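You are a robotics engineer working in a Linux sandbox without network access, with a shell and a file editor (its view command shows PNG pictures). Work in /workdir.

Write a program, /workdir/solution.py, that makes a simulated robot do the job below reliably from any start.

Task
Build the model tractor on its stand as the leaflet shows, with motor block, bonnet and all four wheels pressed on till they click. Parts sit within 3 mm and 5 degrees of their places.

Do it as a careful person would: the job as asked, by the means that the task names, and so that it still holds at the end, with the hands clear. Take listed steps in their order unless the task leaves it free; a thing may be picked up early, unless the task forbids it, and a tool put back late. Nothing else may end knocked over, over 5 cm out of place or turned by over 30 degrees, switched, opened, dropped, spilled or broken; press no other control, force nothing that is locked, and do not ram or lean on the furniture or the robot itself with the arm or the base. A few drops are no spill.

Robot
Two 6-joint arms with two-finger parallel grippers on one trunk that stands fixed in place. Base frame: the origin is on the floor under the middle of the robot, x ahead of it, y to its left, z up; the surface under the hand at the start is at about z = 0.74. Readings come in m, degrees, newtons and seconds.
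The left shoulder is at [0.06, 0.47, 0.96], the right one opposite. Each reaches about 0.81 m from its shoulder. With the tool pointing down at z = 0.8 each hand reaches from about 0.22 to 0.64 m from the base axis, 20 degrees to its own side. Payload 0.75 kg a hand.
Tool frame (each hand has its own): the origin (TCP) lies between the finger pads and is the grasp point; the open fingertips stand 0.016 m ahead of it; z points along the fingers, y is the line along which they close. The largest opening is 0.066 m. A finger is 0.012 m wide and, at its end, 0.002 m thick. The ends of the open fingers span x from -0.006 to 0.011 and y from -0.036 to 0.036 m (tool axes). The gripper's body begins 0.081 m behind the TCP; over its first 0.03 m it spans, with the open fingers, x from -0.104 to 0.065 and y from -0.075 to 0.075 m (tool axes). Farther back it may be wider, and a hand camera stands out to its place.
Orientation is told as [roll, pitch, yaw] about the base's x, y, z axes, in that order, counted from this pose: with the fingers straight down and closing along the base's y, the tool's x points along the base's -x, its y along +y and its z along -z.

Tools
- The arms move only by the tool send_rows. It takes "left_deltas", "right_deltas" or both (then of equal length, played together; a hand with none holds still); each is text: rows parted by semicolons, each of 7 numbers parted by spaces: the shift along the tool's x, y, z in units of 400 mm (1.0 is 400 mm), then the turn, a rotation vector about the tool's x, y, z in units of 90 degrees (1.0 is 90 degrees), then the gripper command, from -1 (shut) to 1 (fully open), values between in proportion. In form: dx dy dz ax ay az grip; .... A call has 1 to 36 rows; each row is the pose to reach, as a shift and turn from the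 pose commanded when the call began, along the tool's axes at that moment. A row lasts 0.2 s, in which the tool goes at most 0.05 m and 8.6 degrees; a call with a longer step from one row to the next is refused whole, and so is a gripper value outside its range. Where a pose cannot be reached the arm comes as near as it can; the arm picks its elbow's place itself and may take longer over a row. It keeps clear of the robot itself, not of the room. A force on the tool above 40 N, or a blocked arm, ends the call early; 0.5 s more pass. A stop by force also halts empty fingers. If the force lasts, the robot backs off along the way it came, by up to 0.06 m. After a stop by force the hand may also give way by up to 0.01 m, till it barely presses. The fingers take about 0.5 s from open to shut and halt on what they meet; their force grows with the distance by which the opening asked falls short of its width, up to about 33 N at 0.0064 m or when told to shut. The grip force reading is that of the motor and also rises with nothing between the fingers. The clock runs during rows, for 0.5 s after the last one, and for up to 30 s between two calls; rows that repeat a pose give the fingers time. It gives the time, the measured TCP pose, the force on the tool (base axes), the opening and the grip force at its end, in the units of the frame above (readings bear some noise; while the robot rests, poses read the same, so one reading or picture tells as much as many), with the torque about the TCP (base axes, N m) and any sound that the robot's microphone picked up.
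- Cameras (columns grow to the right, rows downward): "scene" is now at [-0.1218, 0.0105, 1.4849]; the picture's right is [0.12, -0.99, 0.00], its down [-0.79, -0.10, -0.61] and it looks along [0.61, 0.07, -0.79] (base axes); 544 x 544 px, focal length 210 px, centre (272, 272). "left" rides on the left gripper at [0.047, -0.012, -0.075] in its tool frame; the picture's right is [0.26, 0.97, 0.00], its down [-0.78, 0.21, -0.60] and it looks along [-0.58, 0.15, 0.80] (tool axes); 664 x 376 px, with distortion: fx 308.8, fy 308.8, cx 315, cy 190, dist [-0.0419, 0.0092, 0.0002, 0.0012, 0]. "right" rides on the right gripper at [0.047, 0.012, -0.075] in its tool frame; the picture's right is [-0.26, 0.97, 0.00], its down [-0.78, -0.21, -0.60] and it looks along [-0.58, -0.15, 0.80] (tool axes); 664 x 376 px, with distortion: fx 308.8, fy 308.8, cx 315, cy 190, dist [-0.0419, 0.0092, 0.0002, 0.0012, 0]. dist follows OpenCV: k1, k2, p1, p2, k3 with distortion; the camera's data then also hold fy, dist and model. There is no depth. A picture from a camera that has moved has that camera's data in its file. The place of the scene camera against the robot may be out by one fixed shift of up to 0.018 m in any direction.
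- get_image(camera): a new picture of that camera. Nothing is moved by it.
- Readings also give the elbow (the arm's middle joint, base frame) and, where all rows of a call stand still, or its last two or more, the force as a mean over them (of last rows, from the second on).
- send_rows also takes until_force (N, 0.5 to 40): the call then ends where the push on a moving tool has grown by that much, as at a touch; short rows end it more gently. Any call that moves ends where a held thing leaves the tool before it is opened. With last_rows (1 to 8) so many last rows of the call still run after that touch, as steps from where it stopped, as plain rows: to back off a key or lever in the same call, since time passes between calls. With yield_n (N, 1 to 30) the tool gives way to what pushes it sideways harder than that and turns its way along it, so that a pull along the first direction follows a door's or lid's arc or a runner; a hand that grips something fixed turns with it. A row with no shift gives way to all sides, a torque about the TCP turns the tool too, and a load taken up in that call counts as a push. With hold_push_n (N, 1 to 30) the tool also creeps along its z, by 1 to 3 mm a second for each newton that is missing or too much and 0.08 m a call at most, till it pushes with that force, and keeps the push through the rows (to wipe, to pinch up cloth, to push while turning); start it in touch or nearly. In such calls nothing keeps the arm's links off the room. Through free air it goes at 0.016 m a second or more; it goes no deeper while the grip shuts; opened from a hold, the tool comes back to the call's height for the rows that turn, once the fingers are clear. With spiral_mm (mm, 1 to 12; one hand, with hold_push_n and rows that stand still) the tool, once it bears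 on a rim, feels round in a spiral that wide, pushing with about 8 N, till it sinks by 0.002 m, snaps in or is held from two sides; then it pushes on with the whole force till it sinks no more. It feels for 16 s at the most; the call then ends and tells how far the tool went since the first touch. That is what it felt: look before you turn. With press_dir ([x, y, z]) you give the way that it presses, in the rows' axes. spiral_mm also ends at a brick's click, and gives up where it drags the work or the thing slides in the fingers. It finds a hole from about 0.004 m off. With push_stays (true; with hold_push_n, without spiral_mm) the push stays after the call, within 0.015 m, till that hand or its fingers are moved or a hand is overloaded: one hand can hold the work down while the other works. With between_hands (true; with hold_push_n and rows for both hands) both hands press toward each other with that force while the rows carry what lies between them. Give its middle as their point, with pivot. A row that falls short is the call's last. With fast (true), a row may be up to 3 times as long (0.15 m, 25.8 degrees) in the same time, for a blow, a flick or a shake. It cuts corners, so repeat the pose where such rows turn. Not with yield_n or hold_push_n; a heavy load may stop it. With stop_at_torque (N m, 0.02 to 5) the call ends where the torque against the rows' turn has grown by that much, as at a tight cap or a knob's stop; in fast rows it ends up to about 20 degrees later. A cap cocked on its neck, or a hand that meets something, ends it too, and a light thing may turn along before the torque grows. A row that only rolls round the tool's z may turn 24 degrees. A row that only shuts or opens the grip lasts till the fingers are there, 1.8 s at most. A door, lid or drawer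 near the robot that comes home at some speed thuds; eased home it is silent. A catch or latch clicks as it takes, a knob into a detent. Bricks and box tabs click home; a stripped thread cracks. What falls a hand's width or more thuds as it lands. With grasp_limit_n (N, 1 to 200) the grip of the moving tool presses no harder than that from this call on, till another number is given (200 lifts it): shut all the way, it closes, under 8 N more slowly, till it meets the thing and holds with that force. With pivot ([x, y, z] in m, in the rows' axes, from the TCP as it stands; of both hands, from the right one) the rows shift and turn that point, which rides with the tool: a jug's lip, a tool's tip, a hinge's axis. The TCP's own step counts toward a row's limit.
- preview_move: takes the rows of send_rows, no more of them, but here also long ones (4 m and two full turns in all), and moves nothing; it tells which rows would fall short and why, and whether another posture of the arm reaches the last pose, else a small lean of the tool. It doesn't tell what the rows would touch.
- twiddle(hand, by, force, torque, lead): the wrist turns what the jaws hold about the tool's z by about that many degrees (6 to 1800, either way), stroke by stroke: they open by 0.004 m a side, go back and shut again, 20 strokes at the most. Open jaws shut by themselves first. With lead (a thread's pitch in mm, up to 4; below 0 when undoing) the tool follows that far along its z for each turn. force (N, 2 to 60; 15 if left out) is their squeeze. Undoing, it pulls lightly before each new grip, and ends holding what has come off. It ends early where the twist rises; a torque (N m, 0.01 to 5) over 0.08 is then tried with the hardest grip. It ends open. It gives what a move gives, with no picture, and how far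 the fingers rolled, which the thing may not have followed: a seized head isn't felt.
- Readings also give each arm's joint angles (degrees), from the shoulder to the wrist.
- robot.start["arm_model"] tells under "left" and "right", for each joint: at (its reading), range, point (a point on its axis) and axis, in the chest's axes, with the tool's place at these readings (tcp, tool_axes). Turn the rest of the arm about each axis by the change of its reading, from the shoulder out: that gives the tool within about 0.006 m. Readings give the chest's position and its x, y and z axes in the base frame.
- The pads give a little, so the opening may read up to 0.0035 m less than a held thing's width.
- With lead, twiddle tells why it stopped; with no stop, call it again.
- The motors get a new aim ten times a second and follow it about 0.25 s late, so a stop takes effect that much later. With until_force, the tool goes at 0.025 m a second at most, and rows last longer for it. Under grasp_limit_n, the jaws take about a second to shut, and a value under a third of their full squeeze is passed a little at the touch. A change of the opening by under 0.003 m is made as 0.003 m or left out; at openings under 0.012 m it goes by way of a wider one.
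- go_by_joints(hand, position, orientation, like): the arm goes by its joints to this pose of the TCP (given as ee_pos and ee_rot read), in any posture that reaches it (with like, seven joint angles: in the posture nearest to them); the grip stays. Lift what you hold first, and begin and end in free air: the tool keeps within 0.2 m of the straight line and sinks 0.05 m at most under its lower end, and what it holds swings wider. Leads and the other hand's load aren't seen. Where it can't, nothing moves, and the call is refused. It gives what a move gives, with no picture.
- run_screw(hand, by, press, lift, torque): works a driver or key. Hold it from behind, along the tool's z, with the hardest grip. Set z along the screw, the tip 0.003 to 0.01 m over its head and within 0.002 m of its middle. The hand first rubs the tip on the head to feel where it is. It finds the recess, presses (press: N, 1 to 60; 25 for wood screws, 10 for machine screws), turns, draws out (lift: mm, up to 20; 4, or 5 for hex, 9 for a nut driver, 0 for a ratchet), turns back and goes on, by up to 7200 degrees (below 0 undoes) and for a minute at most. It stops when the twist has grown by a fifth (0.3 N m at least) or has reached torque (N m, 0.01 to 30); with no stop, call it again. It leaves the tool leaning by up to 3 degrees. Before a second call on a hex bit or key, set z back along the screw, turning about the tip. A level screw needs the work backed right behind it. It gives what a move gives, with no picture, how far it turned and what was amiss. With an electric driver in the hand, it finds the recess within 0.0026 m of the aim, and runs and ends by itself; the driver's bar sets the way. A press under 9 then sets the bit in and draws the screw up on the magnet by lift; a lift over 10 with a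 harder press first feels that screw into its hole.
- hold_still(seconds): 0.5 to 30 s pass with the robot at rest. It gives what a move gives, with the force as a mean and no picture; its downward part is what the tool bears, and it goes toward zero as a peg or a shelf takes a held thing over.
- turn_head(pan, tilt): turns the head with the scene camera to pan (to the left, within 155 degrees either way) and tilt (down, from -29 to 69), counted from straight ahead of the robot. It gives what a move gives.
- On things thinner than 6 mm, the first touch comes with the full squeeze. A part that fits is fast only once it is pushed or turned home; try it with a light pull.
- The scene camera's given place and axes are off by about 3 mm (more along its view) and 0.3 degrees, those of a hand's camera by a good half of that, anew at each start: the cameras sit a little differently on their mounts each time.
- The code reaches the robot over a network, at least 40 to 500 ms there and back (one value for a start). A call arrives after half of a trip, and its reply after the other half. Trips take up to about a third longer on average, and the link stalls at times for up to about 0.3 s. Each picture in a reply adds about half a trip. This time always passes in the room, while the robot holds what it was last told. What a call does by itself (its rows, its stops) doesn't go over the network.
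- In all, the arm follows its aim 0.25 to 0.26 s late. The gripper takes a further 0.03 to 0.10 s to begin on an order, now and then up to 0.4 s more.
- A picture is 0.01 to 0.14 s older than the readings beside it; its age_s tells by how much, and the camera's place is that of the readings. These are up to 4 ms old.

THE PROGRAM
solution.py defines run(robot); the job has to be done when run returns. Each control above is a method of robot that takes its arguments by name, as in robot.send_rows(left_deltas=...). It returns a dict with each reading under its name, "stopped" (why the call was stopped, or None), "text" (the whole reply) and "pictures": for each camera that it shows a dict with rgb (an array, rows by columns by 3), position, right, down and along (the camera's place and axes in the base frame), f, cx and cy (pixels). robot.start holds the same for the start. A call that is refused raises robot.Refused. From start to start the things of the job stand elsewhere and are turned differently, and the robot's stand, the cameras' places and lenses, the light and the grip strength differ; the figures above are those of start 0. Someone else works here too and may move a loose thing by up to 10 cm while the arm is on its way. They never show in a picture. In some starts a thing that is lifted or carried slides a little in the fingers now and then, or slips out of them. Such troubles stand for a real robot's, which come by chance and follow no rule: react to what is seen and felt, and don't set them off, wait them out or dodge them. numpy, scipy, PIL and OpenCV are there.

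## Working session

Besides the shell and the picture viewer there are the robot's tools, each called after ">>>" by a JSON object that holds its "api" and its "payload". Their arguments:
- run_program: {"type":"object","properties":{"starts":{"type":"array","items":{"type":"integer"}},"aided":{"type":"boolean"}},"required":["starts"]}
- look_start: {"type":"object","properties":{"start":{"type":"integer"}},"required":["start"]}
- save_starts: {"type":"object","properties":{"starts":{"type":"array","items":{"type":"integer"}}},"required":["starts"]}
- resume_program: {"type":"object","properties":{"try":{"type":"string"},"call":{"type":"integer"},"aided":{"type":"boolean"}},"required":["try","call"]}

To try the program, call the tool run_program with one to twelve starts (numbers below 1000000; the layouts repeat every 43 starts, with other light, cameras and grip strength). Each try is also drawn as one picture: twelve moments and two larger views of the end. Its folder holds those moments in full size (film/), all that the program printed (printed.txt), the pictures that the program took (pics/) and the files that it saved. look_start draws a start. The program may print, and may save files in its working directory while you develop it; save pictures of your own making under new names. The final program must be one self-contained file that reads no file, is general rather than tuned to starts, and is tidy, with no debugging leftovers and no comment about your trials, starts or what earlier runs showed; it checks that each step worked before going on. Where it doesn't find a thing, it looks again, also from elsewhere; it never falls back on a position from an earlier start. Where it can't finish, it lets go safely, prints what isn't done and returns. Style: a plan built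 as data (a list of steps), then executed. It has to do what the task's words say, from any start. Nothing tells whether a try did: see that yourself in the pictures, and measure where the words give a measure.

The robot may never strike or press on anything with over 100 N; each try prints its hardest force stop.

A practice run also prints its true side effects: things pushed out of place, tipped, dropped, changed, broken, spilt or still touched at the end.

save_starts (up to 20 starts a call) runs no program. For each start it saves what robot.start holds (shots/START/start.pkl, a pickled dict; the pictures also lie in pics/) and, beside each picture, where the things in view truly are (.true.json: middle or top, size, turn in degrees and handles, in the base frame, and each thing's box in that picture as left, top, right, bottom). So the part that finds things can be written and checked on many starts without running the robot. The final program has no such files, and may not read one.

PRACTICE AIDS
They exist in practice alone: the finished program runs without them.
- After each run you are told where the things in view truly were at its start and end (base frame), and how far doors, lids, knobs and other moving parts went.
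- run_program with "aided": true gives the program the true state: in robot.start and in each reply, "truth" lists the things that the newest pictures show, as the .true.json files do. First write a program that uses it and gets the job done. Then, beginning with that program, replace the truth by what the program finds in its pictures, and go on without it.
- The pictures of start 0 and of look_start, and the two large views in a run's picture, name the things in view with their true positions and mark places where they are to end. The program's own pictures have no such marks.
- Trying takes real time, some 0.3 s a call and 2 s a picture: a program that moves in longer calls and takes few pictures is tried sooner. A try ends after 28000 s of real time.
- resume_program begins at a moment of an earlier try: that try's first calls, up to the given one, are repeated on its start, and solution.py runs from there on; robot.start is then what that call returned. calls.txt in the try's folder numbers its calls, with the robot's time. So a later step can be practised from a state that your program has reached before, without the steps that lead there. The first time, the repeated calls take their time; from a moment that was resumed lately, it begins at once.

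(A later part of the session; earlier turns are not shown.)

```bash
cd /workdir; cat src/j_build.py src/k_plan.py dev/x3.py dev/hooks.py dev/hooks2.py dev/build.py
```

```text
# ---------------------------------------------------------------- handling the parts


def sideways(vector, way):
    return np.linalg.norm(vector - way * (vector @ way))


class Builder(Bench):
    """Picks parts up, turns them over on the table where it must, and puts them on the tractor."""

    def align(self, arm, goal, back, point, tolerance):
        """Comes to a pose from a little way back, and corrects till the point in the tool is off by little."""
        way = unit(back)
        for attempt in range(3):
            self.move(arm, [moved(goal, back)] * 2 * bool(attempt) + [goal], 8.0)
            for _ in range(4):
                miss = apply(goal, point) - apply(arm.pose, point)
                turning = goal[:3, :3] @ log_rot(inverse(arm.pose) @ goal)
                if sideways(miss, way) < tolerance and abs(miss @ way) < 2 and np.linalg.norm(turning) < 0.03 * tolerance:
                    arm.anchor()
                    return True
                step = arm.fine_step(miss, turning, point, way, True)
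                left = miss - arm.point_motion(point)[0] @ step
                if sideways(left, way) > tolerance or abs(left @ way) > 2:
                    break
                self.rig.command(arm, [arm.angles(arm.aim) + step], 8.0)
            arm.anchor()
        return False

    def pick(self, part, hold):
        arm, grasp = hold.arm, inverse(part.pose) @ hold.tool
        self.park(self.rig.other(arm))
        space = self.space(part, far=part.middle[0] + 30)
        arm.opening = max((min(WIDEST, hold.width + more) for more in (20, 14, 8)),
                          key=lambda gap: min(4, space.room(hand_model(gap), hold.tool)))
        self.travel(arm, hold.tool @ shift(z=-30))
        part.loosen(spread((1, 1, 0.2), (0.3, 0.3, 1)), part.level)
        if not self.measure(arm, self.rig.picture(arm), part, least=0.2):
            raise Trouble(f'the {part.kind.name} is no longer where it was')
        goal = part.pose @ grasp
        self.align(arm, goal @ shift(z=-14), -goal[:3, 2] * 16, FINGERTIP, 1.0)
        self.move(arm, [goal], 5.0)
        if np.linalg.norm(arm.pose[:3, 3] - goal[:3, 3]) > 5:
            self.move(arm, [goal @ shift(z=-30)], 10.0)
            raise Trouble(f'the fingers did not get round the {part.kind.name}')
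        self.rig.grip(arm, 0)
        if not -6 < arm.gap - hold.width < 4:
            self.let_go(arm, part)
            raise Trouble(f'the fingers did not close on the {part.kind.name} as they should')
        self.take_over(arm, part, grasp)

    def lift(self, arm):
        self.move(arm, [moved(arm.pose, Z * 30)], 8.0)
        self.watch_load(arm)

    def take_over(self, arm, part, grasp):
        """The fingers have centred the part and squared it with their pads."""
        part.hand_to(arm)
        part.held_gap = arm.gap
        part.loosen(spread((0.6, 4, 0.6), (5, 2, 5)), arm.pose @ shift(*FINGERTIP))
        contact = grasp @ shift(*FINGERTIP)
        misses = -untwist(shift(*-FINGERTIP) @ part.local @ contact)
        self.belief.constrain(arm, part, adjoint(inverse(contact))[[1, 3, 5]], misses[[1, 3, 5]], (0.5, 0.04, 0.025))

    def watch_load(self, arm, picture=None):
        """Sees how the part sits in the fingers now, even if it has slid."""
        part, picture = self.load(arm), picture or self.rig.picture(arm)
        tips = arm.pose @ shift(*FINGERTIP)
        part.loosen(spread((0.4, 0.1, 0.4), (0.3, 1.5, 0.3)), tips)
        slides = [tips @ shift(x, 0, z) @ turn(Y, degrees) @ inverse(tips) @ part.pose
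                  for x, z, degrees in ((0, 0, 0), (4, 0, 0), (-4, 0, 0), (0, 5, 0), (0, 0, 14), (0, 0, -14))]
        return self.measure(arm, picture, part, slides, least=0.18)

    def let_go(self, arm, part):
        """Opens as far as there is room, and draws the fingers back."""
        if part.parent is arm:
            part.hand_to(None)
        space, tool = self.space(part, far=part.middle[0] + 30), arm.pose
        self.rig.grip(arm, max((min(WIDEST, round(arm.gap) + more) for more in (16, 11, 7, 4)),
                               key=lambda gap: min(1.5, space.room(hand_model(gap), tool))))
        self.move(arm, [tool @ shift(z=-32)], 8.0)

    def put(self, part, hold):
        arm = hold.arm
        self.park(self.rig.other(arm))
        self.travel(arm, moved(hold.where @ inverse(part.local), Z * 25))
        self.watch_load(arm)
        goal = hold.where @ inverse(part.local)
        self.align(arm, moved(goal, Z * 7), Z * 18, FINGERTIP, 2.0)
        self.move(arm, [moved(goal, -Z * 2.5)], 3.0)
        self.let_go(arm, part)
        part.loosen(spread(1.5, 3), part.level)

    def stops_for(self, part):
        """Poses on plain ground, well away from everything, in which the part would rest safely."""
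        clear = np.ones(CELLS.shape[:2], np.uint8)
        clear[cell_of(self.space(part).points)] = 0
        level, clear = self.ground.level_room(), cv2.distanceTransform(clear, cv2.DIST_L2, 5) * CELL
        worth = np.minimum(level - 0.8 * part.model.reach, 15) + np.minimum(clear - part.model.reach, 45)
        worth[(level < 0.8 * part.model.reach + 4) | (clear < part.model.reach + 12) | (abs(CELLS[..., 1]) > 400)
              | (abs(CELLS[..., 0] - self.ground.front - 200) > 145)] = 0
        for _ in range(12):
            cell = np.unravel_index(worth.argmax(), worth.shape)
            if worth[cell] <= 0:
                break
            for lying, tipping in part.kind.rests:
                for turned in part.kind.unlike([turn(Z, yaw) @ lying for yaw in range(0, 360, 20)] if tipping > 8.5 else [], 7):
                    yield part.kind.standing(turned, *CELLS[cell], self.floor[cell]), 250 / tipping + (60 - worth[cell]) / 3
            worth[np.linalg.norm(CELLS - CELLS[cell], axis=2) < 80] = 0

    def planner(self, part, goals, stops):
        return Planner(self.arms, part.kind, goals, stops, self.space(part, far=part.middle[0] + 30))

    def held_by(self, part, width):
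        return Grasp(inverse(part.local), width, 0.0)

    def fetch(self, part, place):
        """Gets the part into a hand so that it can be put on its place, and gives that hold."""
        for _ in range(4):
            self.locate(part)
            planner = self.planner(part, [self.chassis.pose @ place], lambda: self.stops_for(part))
            hold = planner.pick(part.pose)
            if hold.arm is None:
                raise Trouble(f'there is no way to take the {part.kind.name}')
            self.pick(part, hold)
            self.lift(hold.arm)
            grasp = self.held_by(part, hold.width)
            last = planner.to_goal(hold.arm, grasp)
            if last.arm:
                return last
            stop = planner.stop(hold.arm, grasp)
            self.put(part, stop if stop.arm else replace(hold, where=hold.tool @ part.local))
        raise Trouble(f'the {part.kind.name} could not be brought into a usable grip')

    def watch_chassis(self, arm, picture, part):
        self.chassis.loosen(spread((0.2, 0.2, 0), (0, 0, 0.1)), self.chassis.pose)
        return self.measure(arm, picture.without([part]), self.chassis, spans=(10, 6, 4, 3, 2, 2))

    def watch_fitting(self, arm, part):
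        """Measures the held part against the chassis, from its own hand and from the other one."""
        picture = self.rig.picture(arm)
        seen = self.watch_load(arm, picture), self.watch_chassis(arm, picture, part)
        witness = self.rig.other(arm)
        picture = self.rig.picture(witness)
        return seen + (self.watch_chassis(witness, picture, part),
                       self.measure(witness, picture, part, spans=(5, 3, 2, 2), others=[self.chassis]))

    def push(self, arm, force, point, wiggle=0.0):
        """Pushes with this force from where the hand is, circling meanwhile by wiggle mm. True if something clicked."""
        order, way = arm.orders_for([arm.joints])[0] + arm.sag(force, point), unit(force)
        orders = [order]
        if wiggle:
            for phase in np.linspace(0, 4 * np.pi, 17)[1:]:
                step = swing(Z, way)[:3, :2] @ [np.cos(phase), np.sin(phase)] * wiggle * min(1, phase / (2 * np.pi) + 0.2)
                orders.append(order + arm.fine_step(step, np.zeros(3), point, way, False))
        self.rig.command(arm, orders + [order], 5.0)
        self.check_load(arm)
        return 'click' in self.rig.reply['text']

    def insert(self, part, hold):
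        arm, kind = hold.arm, part.kind
        place, way = inverse(self.chassis.pose) @ hold.where, hold.where[:3, 2]

        def tool_at(height):
            return self.chassis.pose @ place @ shift(z=height) @ inverse(part.local)

        def offset():
            return inverse(self.chassis.pose @ place) @ part.pose

        self.travel(arm, tool_at(kind.travel + 16))
        witness = self.rig.other(arm)
        self.travel(witness, self.viewpoint(witness, hold.where[:3, 3] + way * 15, 190, lean=28))
        self.watch_fitting(arm, part)
        self.align(arm, tool_at(kind.travel + 3), way * 13, part.local[:3, 3], 0.6)
        self.watch_fitting(arm, part)
        self.align(arm, tool_at(kind.travel + 3), way * 13, part.local[:3, 3], 0.35)
        self.push_home(arm, part, tool_at, offset)
        self.let_go(arm, part)
        part.hand_to(self.chassis)
        return place

    def press(self, part, place, point):
        """Presses on a point of a part with the shut fingertips. True if it clicked."""
        where = self.chassis.pose @ place
        way, spot, best = where[:3, 2], apply(where, point), NO_HOLD
        space = self.space(part, far=spot[0] + 60)
        own = Space([apply(part.pose, part.model.shell)], self.floor, 1000)
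        for arm, lean, azimuth, roll in itertools.product(self.arms, (0, 12, 24, 45, 60), range(0, 360, 30), range(0, 360, 45)):
            tool = shift(*spot) @ pointing(azimuth, lean, roll) @ shift(*-FINGERTIP)
            cost = strain(arm, tool, 0.002) + 0.01 * angle(-tool[:3, 2], way) ** 2
            if cost < min(best.cost, 60) and min(space.room(hand_model(0), tool), own.room(hand_model(0), moved(tool, way * 14)) + 1) > 4:
                best = Hold(cost, arm, where, tool)
        arm = best.arm
        self.park(self.rig.other(arm))
        out = (inverse(where) @ part.pose)[2, 3]
        self.travel(arm, moved(best.tool, way * (out + 22)))
        self.rig.grip(arm, 0)
        self.align(arm, moved(best.tool, way * (out + 5)), way * 15, FINGERTIP, 1.0)
        self.move(arm, [best.tool], 3.0)
        clicked = self.press_on(arm, way, lambda: (apply(arm.pose, FINGERTIP) - spot) @ way)
        self.move(arm, [moved(best.tool, way * 25)], 8.0)
        return clicked

    def attach(self, part, place):
        part.fitted = True
        self.chassis.model = Model(self.chassis.model.solids + [solid.at(place) for solid in part.model.solids])


# ---------------------------------------------------------------- the plan


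@dataclass
class Step:
    """One picture of the leaflet: a kind of part and its places in the tractor's axes."""
    kind: Kind
    places: list


def both_sides(x, y, z):
    return [shift(x, side * y, z) @ turn(X, -side * 90) for side in SIDES]


ON_DASH, ON_BONNET = shift(-20.0, 0, 80.2), shift(31.5, 0, 96.0)

PLAN = [
    Step(MOTOR, [shift(23.0, 0, 66.0)]),
    Step(GRILLE, [shift(64.3, 0, 66.0)]),
    Step(DASH, [ON_DASH]),
    Step(BONNET, [ON_BONNET]),
    Step(REAR_WHEEL, both_sides(-61.0, 37.3, 66.0)),
    Step(FRONT_WHEEL, both_sides(58.3, 34.3, 48.0)),
    Step(BALLAST, [shift(87.7, 0, 56.0)]),
    Step(SEAT, [shift(-60.6, 0, 80.2)]),
    Step(MUDGUARD, [shift(-61.0, 27.3, 80.2), shift(-61.0, -27.3, 80.2) @ turn(Z, 180)]),
    Step(ROLL_BAR, [shift(-86.3, 0, 80.2)]),
    Step(STEERING_WHEEL, [ON_DASH @ COLUMN]),
    Step(AIR_CLEANER, [ON_BONNET @ shift(-16.3, -4.6, 14)]),
    Step(EXHAUST, [ON_BONNET @ shift(18.7, 4.6, 14)]),
]
Builder.spot=quick_spot
def clicked(b): return 'click' in b.rig.reply['text']
def push_home(self,arm,part,tool_at,offset):
    k=part.kind; way=(tool_at(1)-tool_at(0))[:3,3]; pt=part.local[:3,3]
    def tell(*h): o=offset(); say('  push',*h,o[:3,3].round(1),np.degrees(log_rot(o)).round(1),'F',arm.force,'gap',arm.gap); return o[2,3]
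    h=tell('start'); self.move(arm,[moved(arm.pose,-way*(h-k.travel+5))],2.0); h=tell('down')
    for w in(1.5,3,4.5):
        if h<k.travel-3.2: break
        self.push(arm,-way*4,pt,w); h=tell('wiggle',w)
    if h<k.travel-3.2:
        self.move(arm,[moved(arm.pose,-way*(h+1))],2.0); h=tell('seat')
        for f in([4,8,12,16,20,25,30] if k.clicks and k is not REAR_WHEEL else [4]):
            if clicked(self): break
            self.push(arm,-way*f,pt); h=tell('force',f)
        self.was_click=clicked(self)
        if h>2.5: self.push(arm,-way*5,pt,2); h=tell('wiggle2')
    self.move(arm,[arm.pose],3.0)
    self.watch_fitting(arm,part); h=tell('seen')
    if h>k.travel-3: raise Trouble('not engaged')
Builder.push_home=push_home
def press_on(self,arm,way,height):
    for f in(4,8,12,16,20,25,30):
        c=self.push(arm,-way*f,FINGERTIP); say('  press',f,height(),'F',arm.force)
        if c: return True
    return False
Builder.press_on=press_on
_inspect=Builder.inspect
def inspect(self,part):
    r=_inspect(self,part)
    if r and part.kind in(REAR_WHEEL,FRONT_WHEEL) and part.pose[1,2]*part.middle[1]<0:
        m=shift(*part.model.middle); w=part.pose@m@turn(X,180)@inverse(m); part.restart(None,w,spread(1.5,1.5),w@m); say('flipped')
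    return r
Builder.inspect=inspect
def ident(b,arm):
    base=arm.orders_for([arm.joints])[0]+arm.sag(-Z*8,FINGERTIP); rows=[]
    for j,d in enumerate(np.radians([1.5,.8,1,2.5,1.2,2.5])):
        for m in(1,2,0,-1,-2,0) if j!=1 else (1,2,3,0):
            b.rig.command(arm,[base+np.eye(6)[j]*d*m],8.0); r=b.rig.reply
            rows.append((j,m,arm.angles(arm.aim)-arm.read,arm.read,np.r_[arm.force,r[arm.name+'_wrist_torque']]))
    LOG['ident']=(arm.name,rows); b.move(arm,[arm.pose],5.0)
def move_stand(b,test):
    c=b.chassis; goal=moved(c.pose,X*(max(345,b.ground.front+85)-c.pose[0,3]))
    pl=b.planner(c,[goal],lambda:[]); hold=pl.cheapest_pick(c.pose,pl.finish); say(brief(hold)); arm=hold.arm
    b.pick(c,hold)
    if test: ident(b,arm)
    for _ in range(12):
        miss=(goal-c.pose)[:3,3]*[1,1,0]; d=np.linalg.norm(miss)
        if d<6: break
        want=moved(goal@inverse(c.local),-miss+unit(miss)*min(d,25))
        st=b.rig.command(arm,[arm.orders_for([arm.angles(want)])[0]+arm.sag(unit(miss)*10+Z*5,FINGERTIP)],8.0)
        say('drag',c.pose[:3,3],heading(c.pose),arm.force,arm.pose[:3,3]-want[:3,3])
    b.move(arm,[arm.pose],5.0); b.let_go(arm,c)
    w=shift(*c.pose[:2,3],TABLE)@turn(Z,heading(c.pose)); c.restart(None,w,spread((4,4,.4),(.05,.05,2)),w)
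    for arm in b.arms:
        b.park(b.rig.other(arm))
        b.measure(arm,b.look(arm,c.middle,200),c,spans=(14,10,8,5,3,2,2))
def one(b,robot,step,place):
    goal=b.chassis.pose@place
    part=min((p for p in b.parts if p.kind is step.kind and not p.fitted),key=lambda p:np.linalg.norm(p.middle-goal[:3,3]))
    hold=b.fetch(part,place); say('GOAL',brief(hold)); checkpoint((b,part,hold),'fetched '+part.kind.name); b.was_click=False
    place=b.insert(part,hold)
    def look():
        part.loosen(spread((.3,.3,2),(2,2,1)),part.pose)
        for arm in (hold.arm,b.rig.other(hold.arm)):
            pic=b.rig.picture(arm); b.watch_chassis(arm,pic,part); b.measure(arm,pic,part,others=[b.chassis],least=.15)
        o=inverse(place)@part.local; say('RESULT',part.kind.name,o[:3,3],np.degrees(log_rot(o)),'truth',[(apply(inverse(shift(*C[:2],740)@turn(Z,y-90)),c).round(1),t) for c,_,t in truth_of(robot,part.kind) for C,y,_ in truth_of(robot,CHASSIS)],'model',apply(place,part.model.middle))
    look()
    if part.kind.clicks and not b.was_click:
        b.press(part,place,{MOTOR:(0,0,30),BONNET:(-4,0,14),REAR_WHEEL:(0,0,21),FRONT_WHEEL:(0,0,13)}[part.kind]); look()
    b.attach(part,place)
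@guarded
def run(robot):
    b=Builder(robot,[s.kind for s in PLAN for _ in s.places])
    for arm in b.arms: b.calibrate(arm)
    b.survey(); checkpoint(b,'surveyed')
    move_stand(b,abs(b.chassis.pose[1,3]+15)<10); checkpoint(b,'moved')
    for step in PLAN:
        for place in step.places:
            try: one(b,robot,step,place)
            except Trouble as e:
                say('TROUBLE',step.kind.name,e)
                for arm in b.arms:
                    p=b.load(arm)
                    if p:
                        b.move(arm,[moved(arm.pose,Z*25)],8.0)
                        stop=b.planner(p,[b.chassis.pose@place],lambda:b.stops_for(p)).stop(arm,b.held_by(p,round(p.held_gap)))
                        b.put(p,stop)
    for arm in b.arms: b.park(arm)


# ================================================================ dev hooks
import pickle, time, os, sys, traceback, copy, glob
np.set_printoptions(precision=2, suppress=True, linewidth=170)
LOG = dict(calls=[], pics=[], fits=[], marks=[], base=0)
_out = open('dev.txt', 'w', buffering=1)
def ncall(): return LOG['base'] + len(LOG['calls'])
def say(*a):
    print('%4.0f #%d' % (LOG.get('t', 0), ncall()), *[np.round(x, 2) if isinstance(x, float) else x for x in a], file=_out)
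class Proxy:
    def __init__(s, r): s.r = r; s.start = r.start; s.Refused = r.Refused; s.truth = {}; s.all_truth = []
    def __getattr__(s, name):
        def call(**kw):
            rep = getattr(s.r, name)(**kw)
            LOG['calls'].append((name, kw, {k: v for k, v in rep.items() if k != 'pictures'}))
            LOG['t'] = rep.get('time_s', LOG.get('t', 0))
            if rep.get('truth') is not None: s.truth = rep['truth']; s.all_truth += list(s.truth)
            extra = [l for l in rep['text'].split('\n') if l.strip() and not l.startswith(('left_', 'right_', 'left joints', 'right joints', 'chest', 'time_s', 'head pan', 'stops so far'))]
            if extra and name != 'get_image': say('   >>', ' | '.join(extra)[:400])
            if name == 'get_image': LOG['pics'].append(dict(pic={k: v for k, v in rep['pictures'][kw['camera']].items() if k != 'rgb'}, cam=kw['camera'], truth=rep.get('truth'), call=ncall(), fits=[]))
            return rep
        return call
_develop = Rig.develop
def develop(self, arm, picture):
    _develop(self, arm, picture)
    if LOG['pics']: LOG['pics'][-1].update(pose=picture.pose, white=picture.white, gap=arm.gap, mount=arm.camera.local, read=arm.read, tool=arm.pose, other=(self.other(arm).pose, self.other(arm).gap))
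    picture.number = len(LOG['pics']) - 1
    return picture
Rig.develop = develop
_absorb = Belief.absorb
def absorb(self, viewer, frame, fit):
    exp, cov, _ = self.relation(viewer, frame); name = frame.kind.name if hasattr(frame, 'kind') else 'fingers'
    c = shift(*frame.model.middle) if hasattr(frame, 'model') else np.eye(4)
    d = untwist(inverse(exp @ c) @ fit.in_camera @ c)
    _absorb(self, viewer, frame, fit)
    if not fit.edges: return
    LOG['pics'][-1]['fits'].append((name, fit.in_camera, fit.support)); LOG['pics'][-1]['pose2'] = viewer.pose
    say('  saw', viewer.parent.name[0], name, fit.support, fit.edges, d[:3].round(1), np.degrees(d[3:]).round(1))
Belief.absorb = absorb
class Pk(pickle.Pickler):
    def persistent_id(s, o):
        if isinstance(o, Proxy): return 'robot'
        if isinstance(o, type) and globals().get(o.__name__) is o and o.__module__ == Rig.__module__: return o.__name__
        if isinstance(o, Kind): return next(k for k, v in globals().items() if v is o)
def checkpoint(state, tag):
    Pk(open(f'ck_{ncall()}.pkl', 'wb')).dump(state); say('CHECKPOINT', tag, ncall())
def restore(robot, run, call):
    class U(pickle.Unpickler):
        def persistent_load(s, k): return robot if k == 'robot' else globals()[k]
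    LOG['base'] = call
    return U(open(glob.glob(f'/workdir/runs/{run}*/ck_{call}.pkl')[0], 'rb')).load()
def guarded(fn):
    def run(robot):
        t = time.time(); c = time.process_time()
        try: fn(Proxy(robot))
        except Exception: say(traceback.format_exc()); print('EXC', traceback.format_exc()[-80:])
        finally:
            pickle.dump(LOG, open('log.pkl', 'wb')); say('real', time.time() - t, 'cpu', time.process_time() - c)
    return run
NAMES={'grey motor block':MOTOR,'radiator grille':GRILLE,'dash and fuel tank':DASH,'teal bonnet':BONNET,'rear tractor wheel':REAR_WHEEL,'front tractor wheel':FRONT_WHEEL,'front ballast':BALLAST,'brown tractor seat':SEAT,'mudguard':MUDGUARD,'roll bar':ROLL_BAR,'steering wheel':STEERING_WHEEL,'air cleaner':AIR_CLEANER,'exhaust stack':EXHAUST,'tractor chassis on its stand':CHASSIS}
def brief(x):
    if isinstance(x,Thing): return f'{x.kind.name}@{x.middle.round()} tilt{angle(x.pose[:3,2],Z):.0f} yaw{heading(x.pose):.0f}'
    if isinstance(x,Arm): return x.name
    if isinstance(x,Hold): return f'Hold({x.cost:.0f} {x.arm.name} w{x.width} tcp{x.tool[:3,3].round()} z{x.tool[:3,2].round(2)} x{x.tool[:3,0].round(1)} inpart z{(inverse(x.where)@x.tool)[:3,2].round(1)} y{(inverse(x.where)@x.tool)[:3,1].round(1)} p{(inverse(x.where)@x.tool)[:3,3].round()})' if x.arm else 'NOHOLD'
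    if isinstance(x,(bool,np.bool_,float,int,str)): return str(x)
    if isinstance(x,tuple): return ','.join(map(brief,x))
    return ''
def traced(cls,name,before=True):
    f=getattr(cls,name)
    def g(self,*a,**k):
        t=time.process_time()
        if before: say('>',name,*[brief(x) for x in a])
        try: r=f(self,*a,**k)
        except Trouble as e: say('!',name,e); raise
        say('<',name,brief(r),*[brief(x) for x in a if isinstance(x,Thing)],'cpu%.1f'%(time.process_time()-t)); return r
    setattr(cls,name,g)
for n in('pick','put','insert','press'): traced(Builder,n,False)
for n in('inspect','survey'): traced(Builder,n,False)
for n in('spot',): traced(Builder,n,False)
for n in('pick','stop'): traced(Planner,n,False)
_measure=Bench.measure
def measure(self,arm,picture,thing,*a,**k):
    before=inverse(arm.camera.pose)@thing.pose
    r=_measure(self,arm,picture,thing,*a,**k)
    LOG['pics'][picture.number].setdefault('tried',[]).append((thing.kind.name,before,inverse(arm.camera.pose)@thing.pose,r,[(p.kind.name,p.place) for p in self.parts if p.fitted] if thing is self.chassis else []))
    if not r: say('  NOT SEEN',arm.name,thing.kind.name)
    return r
Bench.measure=measure
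_attach=Builder.attach
def attach(self,part,place): part.place=place; _attach(self,part,place)
Builder.attach=attach
_align=Builder.align
def align(self,arm,goal,back,point,tol):
    n=len(LOG['calls']); cmd=Rig.command; trail=[]
    def c(rig,arm,*a,**k): r=cmd(rig,arm,*a,**k); trail.append(str((apply(arm.pose,point)-apply(goal,point)).round(1))+'%.1f'%apart(arm.pose,goal)[1]); return r
    Rig.command=c
    try: r=_align(self,arm,goal,back,point,tol)
    finally: Rig.command=cmd
    say('  align',r,*trail); return r
Builder.align=align
_grip=Rig.grip
def grip(self,arm,o): _grip(self,arm,o); say('  grip',o,'gap',arm.gap,self.reply[arm.name+'_finger_force'])
Rig.grip=grip
def truth_of(robot,kind): return [(np.array(t['centre'])*1000,t.get('yaw'),t.get('tilt')) for t in robot.truth if NAMES.get(t['name']) is kind]
def quick_spot(self,part,pictures,near=None):
    taken=[p.middle for p in self.parts if p.found]
    pts=[np.array(t['centre'])*1000 for t in self.rig.robot.all_truth[::-1] if NAMES.get(t['name']) is part.kind]
    pts=[p for p in pts if all(np.linalg.norm(p-q)>25 for q in taken)]
    if not pts: return _spot(self,part,pictures,near)
    search=Search(pictures,part.kind,pts[0])
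    if not search.pictures: return False
    best=search.refined(search.guesses(2)); part.found=True
    part.restart(None,best.pose,spread(4,6),best.pose); return True
_spot=Builder.spot
import sys; sys.path.insert(0,'/workdir/dev')
from lib import *
s=src()
if len(sys.argv)>1:
    s+=open(D+'dev/hooks.py').read()+'\n'+''.join(open(D+'dev/'+f).read()+'\n' for f in sys.argv[1:])
open(D+'solution.py','w').write(s); compile(s,'solution.py','exec'); print('built',s.count('\n'),'lines')
```

```bash
cd /workdir; sed -n '/CHECKPOINT moved/,$p' runs/011_start2/dev.txt | cut -c1-250 | sed 's/  */ /g' | grep -v ' saw ' | head -120
```

```text
 250 #125 CHECKPOINT moved 125
 262 #130 < inspect True motor block@[603. 286. 766.] tilt90 yaw-169 cpu5.9
 262 #130 < pick Hold(166 left w30 tcp[598. 281. 774.] z[ 0.26 0.04 -0.96] x[0.9 0.2 0.3] inpart z[-0.3 -1. 0. ] y[-0. 0. -1.] p[ 6. 10. 15.]) cpu2.6
 283 #135 align True [-4.2 -1.4 -3.3]0.9 [-0.5 -0.5 -2.2]0.2 [-0.2 -0.5 -2.1]0.2
 286 #137 grip 0 gap 29.5 25.4
 286 #137 < pick motor block@[603. 286. 766.] tilt91 yaw-170 cpu0.4
 288 #139 < stop Hold(164 left w30 tcp[425. 394. 765.] z[ 0.2 0.17 -0.97] x[0.7 0.6 0.3] inpart z[-0.3 -1. 0. ] y[-0. 0. -1.] p[ 2. 14. 15.]) cpu0.1
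 297 #142 align True [ 0.8 -0.3 0.2]0.3
 300 #144 grip 46 gap 46.5 0.0
 302 #145 < put motor block@[426. 399. 758.] tilt90 yaw-140 cpu1.0
 304 #146 grip 66.0 gap 66.0 0.1
 315 #150 < inspect True motor block@[419. 401. 755.] tilt109 yaw-138 cpu6.2
 315 #150 < pick Hold(170 left w30 tcp[411. 393. 766.] z[ 0.56 0.13 -0.82] x[0.5 0.7 0.5] inpart z[-0.5 -0.9 -0. ] y[-0. -0. -1.] p[11. 13. 15.]) cpu2.0
 334 #156 align True [-0.6 -4.9 -0.2]0.6 [ 1. 1.1 -0.4]0.3 [0.9 1.1 0.3]0.6 [0.8 0.2 0.2]0.4
 337 #158 grip 0 gap 29.5 24.9
 337 #158 < pick motor block@[419. 400. 756.] tilt109 yaw-139 cpu0.3
 338 #160 < stop Hold(168 left w30 tcp[425. 410. 783.] z[ 0.29 -0.81 -0.5 ] x[-0.1 0.5 -0.9] inpart z[-0.5 -0.9 0. ] y[ 0. -0. -1.] p[14. 12. 15.]) cpu0.0
 351 #165 align True [-2.3 -4.7 -0.8]1.3 [ 0.9 -1.6 -2.2]0.4 [-0. 0.5 -1. ]0.7
 354 #167 grip 46 gap 45.5 0.1
 356 #168 < put motor block@[424. 400. 769.] tilt90 yaw117 cpu0.9
 357 #169 grip 66.0 gap 65.5 0.0
 369 #173 < inspect True motor block@[424. 399. 769.] tilt90 yaw23 cpu4.7
 369 #173 < pick Hold(75 left w27 tcp[423. 397. 781.] z[ 0.66 0.24 -0.71] x[-0.7 -0.2 -0.7] inpart z[-0.7 -0. -0.7] y[0. 1. 0.] p[12. 0. 21.]) cpu2.0
 385 #178 align True [-2. -3.2 0.6]0.7 [ 0.1 -2.1 0.5]0.6 [0.4 0.5 0.1]0.2
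 388 #180 grip 0 gap 27.8 25.2
 388 #180 < pick motor block@[424. 400. 769.] tilt90 yaw-52 cpu0.5
 390 #182 GOAL Hold(63 left w27 tcp[306. -16. 827.] z[ 0.72 -0.02 -0.7 ] x[ 0.7 -0. 0.7] inpart z[-0.7 0. -0.7] y[0. 1. 0.] p[12. -0. 21.])
 390 #182 CHECKPOINT fetched motor block 182
 402 #185 NOT SEEN left chassis
 402 #186 NOT SEEN right chassis
 406 #188 >> left hand out of reach, approached as far as the arm can: row 1 (row 1: the arm would meet the robot's body; short by 0.004 m and 2.0 degrees)
 407 #189 >> left hand out of reach, approached as far as the arm can: row 1 (row 1: the arm would meet the robot's body; short by 0.004 m and 2.0 degrees)
 408 #190 >> left hand out of reach, approached as far as the arm can: row 1 (row 1: the arm would meet the robot's body; short by 0.004 m and 2.0 degrees)
 409 #191 >> left hand out of reach, approached as far as the arm can: row 1 (row 1: the arm would meet the robot's body; short by 0.004 m and 2.0 degrees)
 421 #199 >> left hand out of reach, approached as far as the arm can: row 1 (row 1: the arm would meet the robot's body; short by 0.003 m and 1.0 degrees)
 423 #201 align False [1.7 2.9 2.2]1.5 [1.7 2.6 2.2]1.6 [1.9 2.3 2.6]1.6 [1.8 2.1 2.6]1.5 [1.9 2. 2.6]1.5 [ 0.9 -1.3 2.2]1.5 [ 1. -1.1 2. ]1.5 [ 1. -1. 1.9]1.6 [ 1. -1. 1.8]1.6 [ 1. -1. 1.8]1.6 [-1.7 0.8 2.6]0.4 [-1.7 1. 2.2]0.5 [
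 423 #202 NOT SEEN left chassis
 423 #203 NOT SEEN right chassis
 434 #210 >> left hand out of reach, approached as far as the arm can: row 1 (row 1: the arm would meet the robot's body; short by 0.004 m and 1.0 degrees)
 435 #211 >> left hand out of reach, approached as far as the arm can: row 1 (row 1: the arm would meet the robot's body; short by 0.003 m and 1.0 degrees)
 436 #212 >> left hand out of reach, approached as far as the arm can: row 1 (row 1: the arm would meet the robot's body; short by 0.004 m and 1.0 degrees)
 437 #213 >> left hand out of reach, approached as far as the arm can: row 1 (row 1: the arm would meet the robot's body; short by 0.004 m and 1.0 degrees)
 441 #215 >> left hand out of reach, approached as far as the arm can: row 1 (row 1: the arm would meet the robot's body; short by 0.003 m and 1.0 degrees)
 443 #217 >> left hand out of reach, approached as far as the arm can: row 1 (row 1: the arm would meet the robot's body; short by 0.003 m and 1.0 degrees)
 444 #218 align False [-1.6 1.1 1.2]0.3 [-1.6 1.1 1.2]0.3 [-1.6 1.1 1.1]0.3 [-1.6 -1. 0.9]0.8 [-1.7 -0.9 0.9]0.8 [3.2 1.9 1.3]1.2 [3.1 2. 1.1]1.2 [3.1 2. 1. ]1.2 [3.1 2.1 0.9]1.3 [3.1 2.1 0.9]1.3 [ 2.1 -1.5 2.3]0.3 [ 2.1 -1.3 2.2]0.3 [
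 444 #218 push start [-2.1 1.3 13. ] [-0.1 0.3 0.1] F [-0.2 3.7 4.5] gap 27.8
 446 #219 >> left hand out of reach, approached as far as the arm can: row 3 (row 3: the arm would meet the robot's body; short by 0.005 m and 0.0 degrees)
 446 #219 push down [-2.1 1.3 13. ] [-0.1 0.3 0.1] F [-0.4 4.1 3.5] gap 27.8
 450 #220 push wiggle 1.5 [-0.7 -4.1 8.9] [ 0.1 -1.3 1.9] F [ 2.1 -5.5 0.5] gap 27.8
 455 #221 push wiggle 3 [ 2.7 -6.9 8. ] [-0. -2.4 2.7] F [ 1.4 -3.8 1.6] gap 27.8
 460 #222 push wiggle 4.5 [ 7. -9.9 8. ] [-0. -3.5 3.8] F [ 1.3 -6. 3.3] gap 27.8
 462 #224 NOT SEEN left chassis
 462 #225 NOT SEEN right chassis
 462 #225 push seen [ 7.1 -12. 8.7] [-0.7 -2.1 4. ] F [ 1.2 -3.2 -2.9] gap 27.8
 462 #225 ! insert not engaged
 462 #225 TROUBLE motor block not engaged
 465 #226 < stop Hold(70 left w28 tcp[416. 408. 761.] z[ 0.53 -0.45 -0.72] x[ 0.5 -0.5 0.7] inpart z[-0.7 0. -0.7] y[0. 1. 0.] p[11. 0. 21.]) cpu2.0
 497 #236 align True [-3.4 19.6 69.8]5.9 [-5.5 -1.7 -5.1]1.4 [-5.4 -1.8 -5.1]1.2 [-1. 1. -4.3]2.1 [3.2 0.7 3.1]0.6 [ 0.4 -0.1 0.4]0.5
 500 #238 grip 44 gap 43.7 0.1
 502 #239 < put motor block@[425. 398. 761.] tilt1 yaw139 cpu1.1
 503 #240 grip 66.0 gap 65.8 0.0
 514 #244 < inspect False grille@[421. 154. 787.] tilt14 yaw60 cpu5.2
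 540 #256 < inspect False grille@[444. 154. 761.] tilt107 yaw145 cpu3.1
 591 #286 < survey cpu3.5
 601 #290 < inspect False grille@[414. 148. 794.] tilt4 yaw56 cpu3.8
 601 #290 TROUBLE grille the grille is not to be seen
 613 #294 < inspect True dash@[394. 265. 771.] tilt1 yaw71 cpu3.7
 613 #294 < pick Hold(6 left w30 tcp[396. 270. 780.] z[ 0.01 -0. -1. ] x[-0.3 -0.9 -0. ] inpart z[ 0. -0. -1.] y[0. 1. 0.] p[ 3. 0. 30.]) cpu0.0
 632 #299 align True [ 5.3 15.1 68.9]6.7 [-2.9 9. -6.2]1.0 [-0.1 -0. 0.7]0.4
 636 #301 ! pick the fingers did not get round the dash
 636 #301 TROUBLE dash the fingers did not get round the dash
 648 #306 < inspect True bonnet@[ 596. -256. 760.] tilt0 yaw106 cpu4.2
 648 #306 < pick NOHOLD cpu1.2
 648 #306 TROUBLE bonnet there is no way to take the bonnet
 664 #311 < inspect True rear wheel@[ 464. -364. 791.] tilt90 yaw-1 cpu3.1
 664 #311 flipped
 664 #311 < pick Hold(0 right w21 tcp[ 438. -364. 808.] z[ 0.06 -0.01 -1. ] x[-1. 0. -0.1] inpart z[-0.3 1. -0. ] y[-0. 0. -1.] p[ 29. -12. 10.]) cpu0.0
 682 #317 align True [-1.2 2.3 0.1]0.3 [-1.2 0.5 -0.7]0.3 [-0.3 0.1 -1.2]0.3
 684 #319 grip 0 gap 21.7 25.1
 684 #319 < pick rear wheel@[ 464. -364. 791.] tilt90 yaw-0 cpu0.3
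 686 #321 GOAL Hold(0 right w21 tcp[375. -65. 825.] z[ 0. 0.02 -1. ] x[-1. 0. -0.] inpart z[ 0.7 -0.7 -0. ] y[-0. 0. -1.] p[-31. -5. 11.])
 686 #321 CHECKPOINT fetched rear wheel 321
 695 #325 NOT SEEN left chassis
 706 #332 align True [-1.3 -2. -1.4]0.3 [ 0.2 -1.6 -1.2]0.2 [ 0.7 1.2 -0.3]0.3 [-0.1 0.4 0.7]0.2 [0. 0.5 0.8]0.2 [ 0.8 -1.6 -1.1]0.4 [-0.2 0.7 0.1]0.3
 706 #333 NOT SEEN right chassis
 706 #334 NOT SEEN left chassis
 724 #347 align False [-0.6 1.5 -0.1]0.1 [-0.5 1.4 -0.2]0.1 [-0.7 0. -1.1]0.3 [ 1.9 -0.6 2.4]0.3 [ 0.2 -0.6 -0.6]0.3 [-0.2 -0.2 -0.6]0.3 [-0.1 -0.1 -0.7]0.3 [ 0.5 0.5 -0.1]0.1 [-0.1 -0.8 0.5]0.4 [-0.3 -0.3 0.4]0.3 [-0.2 0. -0.5]0.1 [-0.1 
 724 #347 push start [ 0.3 -0.4 19.7] [0.1 0. 0. ] F [-3.4 -5.4 0.7] gap 21.7
 726 #348 push down [ 1.9 1.3 16.7] [ 0.6 -0.8 -0.1] F [ -7.4 -10.7 1.5] gap 21.7
 731 #349 push wiggle 1.5 [ 2.3 1.1 15.2] [ 2.1 -2.1 -0.4] F [-1.3 -7.6 1.5] gap 21.7
 736 #350 push wiggle 3 [ 1.9 0.1 14.1] [ 3.9 -3.2 -1. ] F [-0.9 -6.6 2.6] gap 21.7
 741 #351 push wiggle 4.5 [ 0.6 -1.9 9.1] [ 5.1 -3.5 -1.5] F [-1.6 -6. -0.6] gap 21.7
 743 #352 push seat [ 2.4 -2. 8.8] [ 5.7 -6. -2.3] F [-12.9 -18.8 3.8] gap 21.7
 745 #353 push force 4 [ 2.8 -2. 8.2] [ 7. -7. -3.1] F [ -6.4 -15. 0.3] gap 21.7
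 750 #354 push wiggle2 [ 3.5 -2.6 6.4] [ 9. -8.3 -3.8] F [ -4.9 -13.2 1.3] gap 21.7
 752 #356 NOT SEEN right chassis
 752 #357 NOT SEEN left chassis
 752 #357 push seen [ 2.8 -0.9 7.6] [10.6 -9.5 -4.6] F [-7.2 -9.8 -1.3] gap 21.7
 755 #358 grip 26 gap 25.7 0.0
 758 #359 < insert rear wheel@[398. -74. 803.] tilt90 yaw-16 cpu2.7
 758 #360 NOT SEEN right chassis
 758 #361 NOT SEEN left chassis
 758 #361 NOT SEEN left rear wheel
 758 #361 RESULT rear wheel [ 2.97 -0.73 6.48] [ 7.99 -10.03 -5.03] truth [(array([-131.8, -332.7, 51. ]), 90), (array([-35. , 57.6, 52. ]), 90)] model [-61. 47.7 66. ]
 763 #362 Traceback (most recent call last):
 File "solution.py", line 2045, in run
 try: fn(Proxy(robot))
 ~~^^^^^^^^^^^^^^
 File "solution.py", line 2185, in run
 try: one(b,robot,step,place)
 ~~~^^^^^^^^^^^^^^^^^^^^
 File "solution.py", line 2175, in one
 b.press(part,place,{MOTOR:(0,0,30),BONNET:(-4,0,14),REAR_WHEEL:(0,0,21),FRONT_WHEEL:(0,0,13)}[part.kind]); look()
 ~~~~~~~^^^^^^^^^^^^^^^^^^^^^^^^^^^^^^^^^^^^^^^^^^^^^^^^^^^^^^^^^^^^^^^^^^^^^^^^^^^^^^^^^^^^^^^^^^^^^^^^^^
 File "solution.py", line 2064, in g
 try: r=f(self,*a,**k)
 ~^^^^^^^^^^^^^
 File "solution.py", line 1946, in press
 self.travel(arm, moved(best.tool, way * (out + 22)))
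 ~~~~~^^^^^^^^^^^^^^^^^^^^^^^^^^^^^
```

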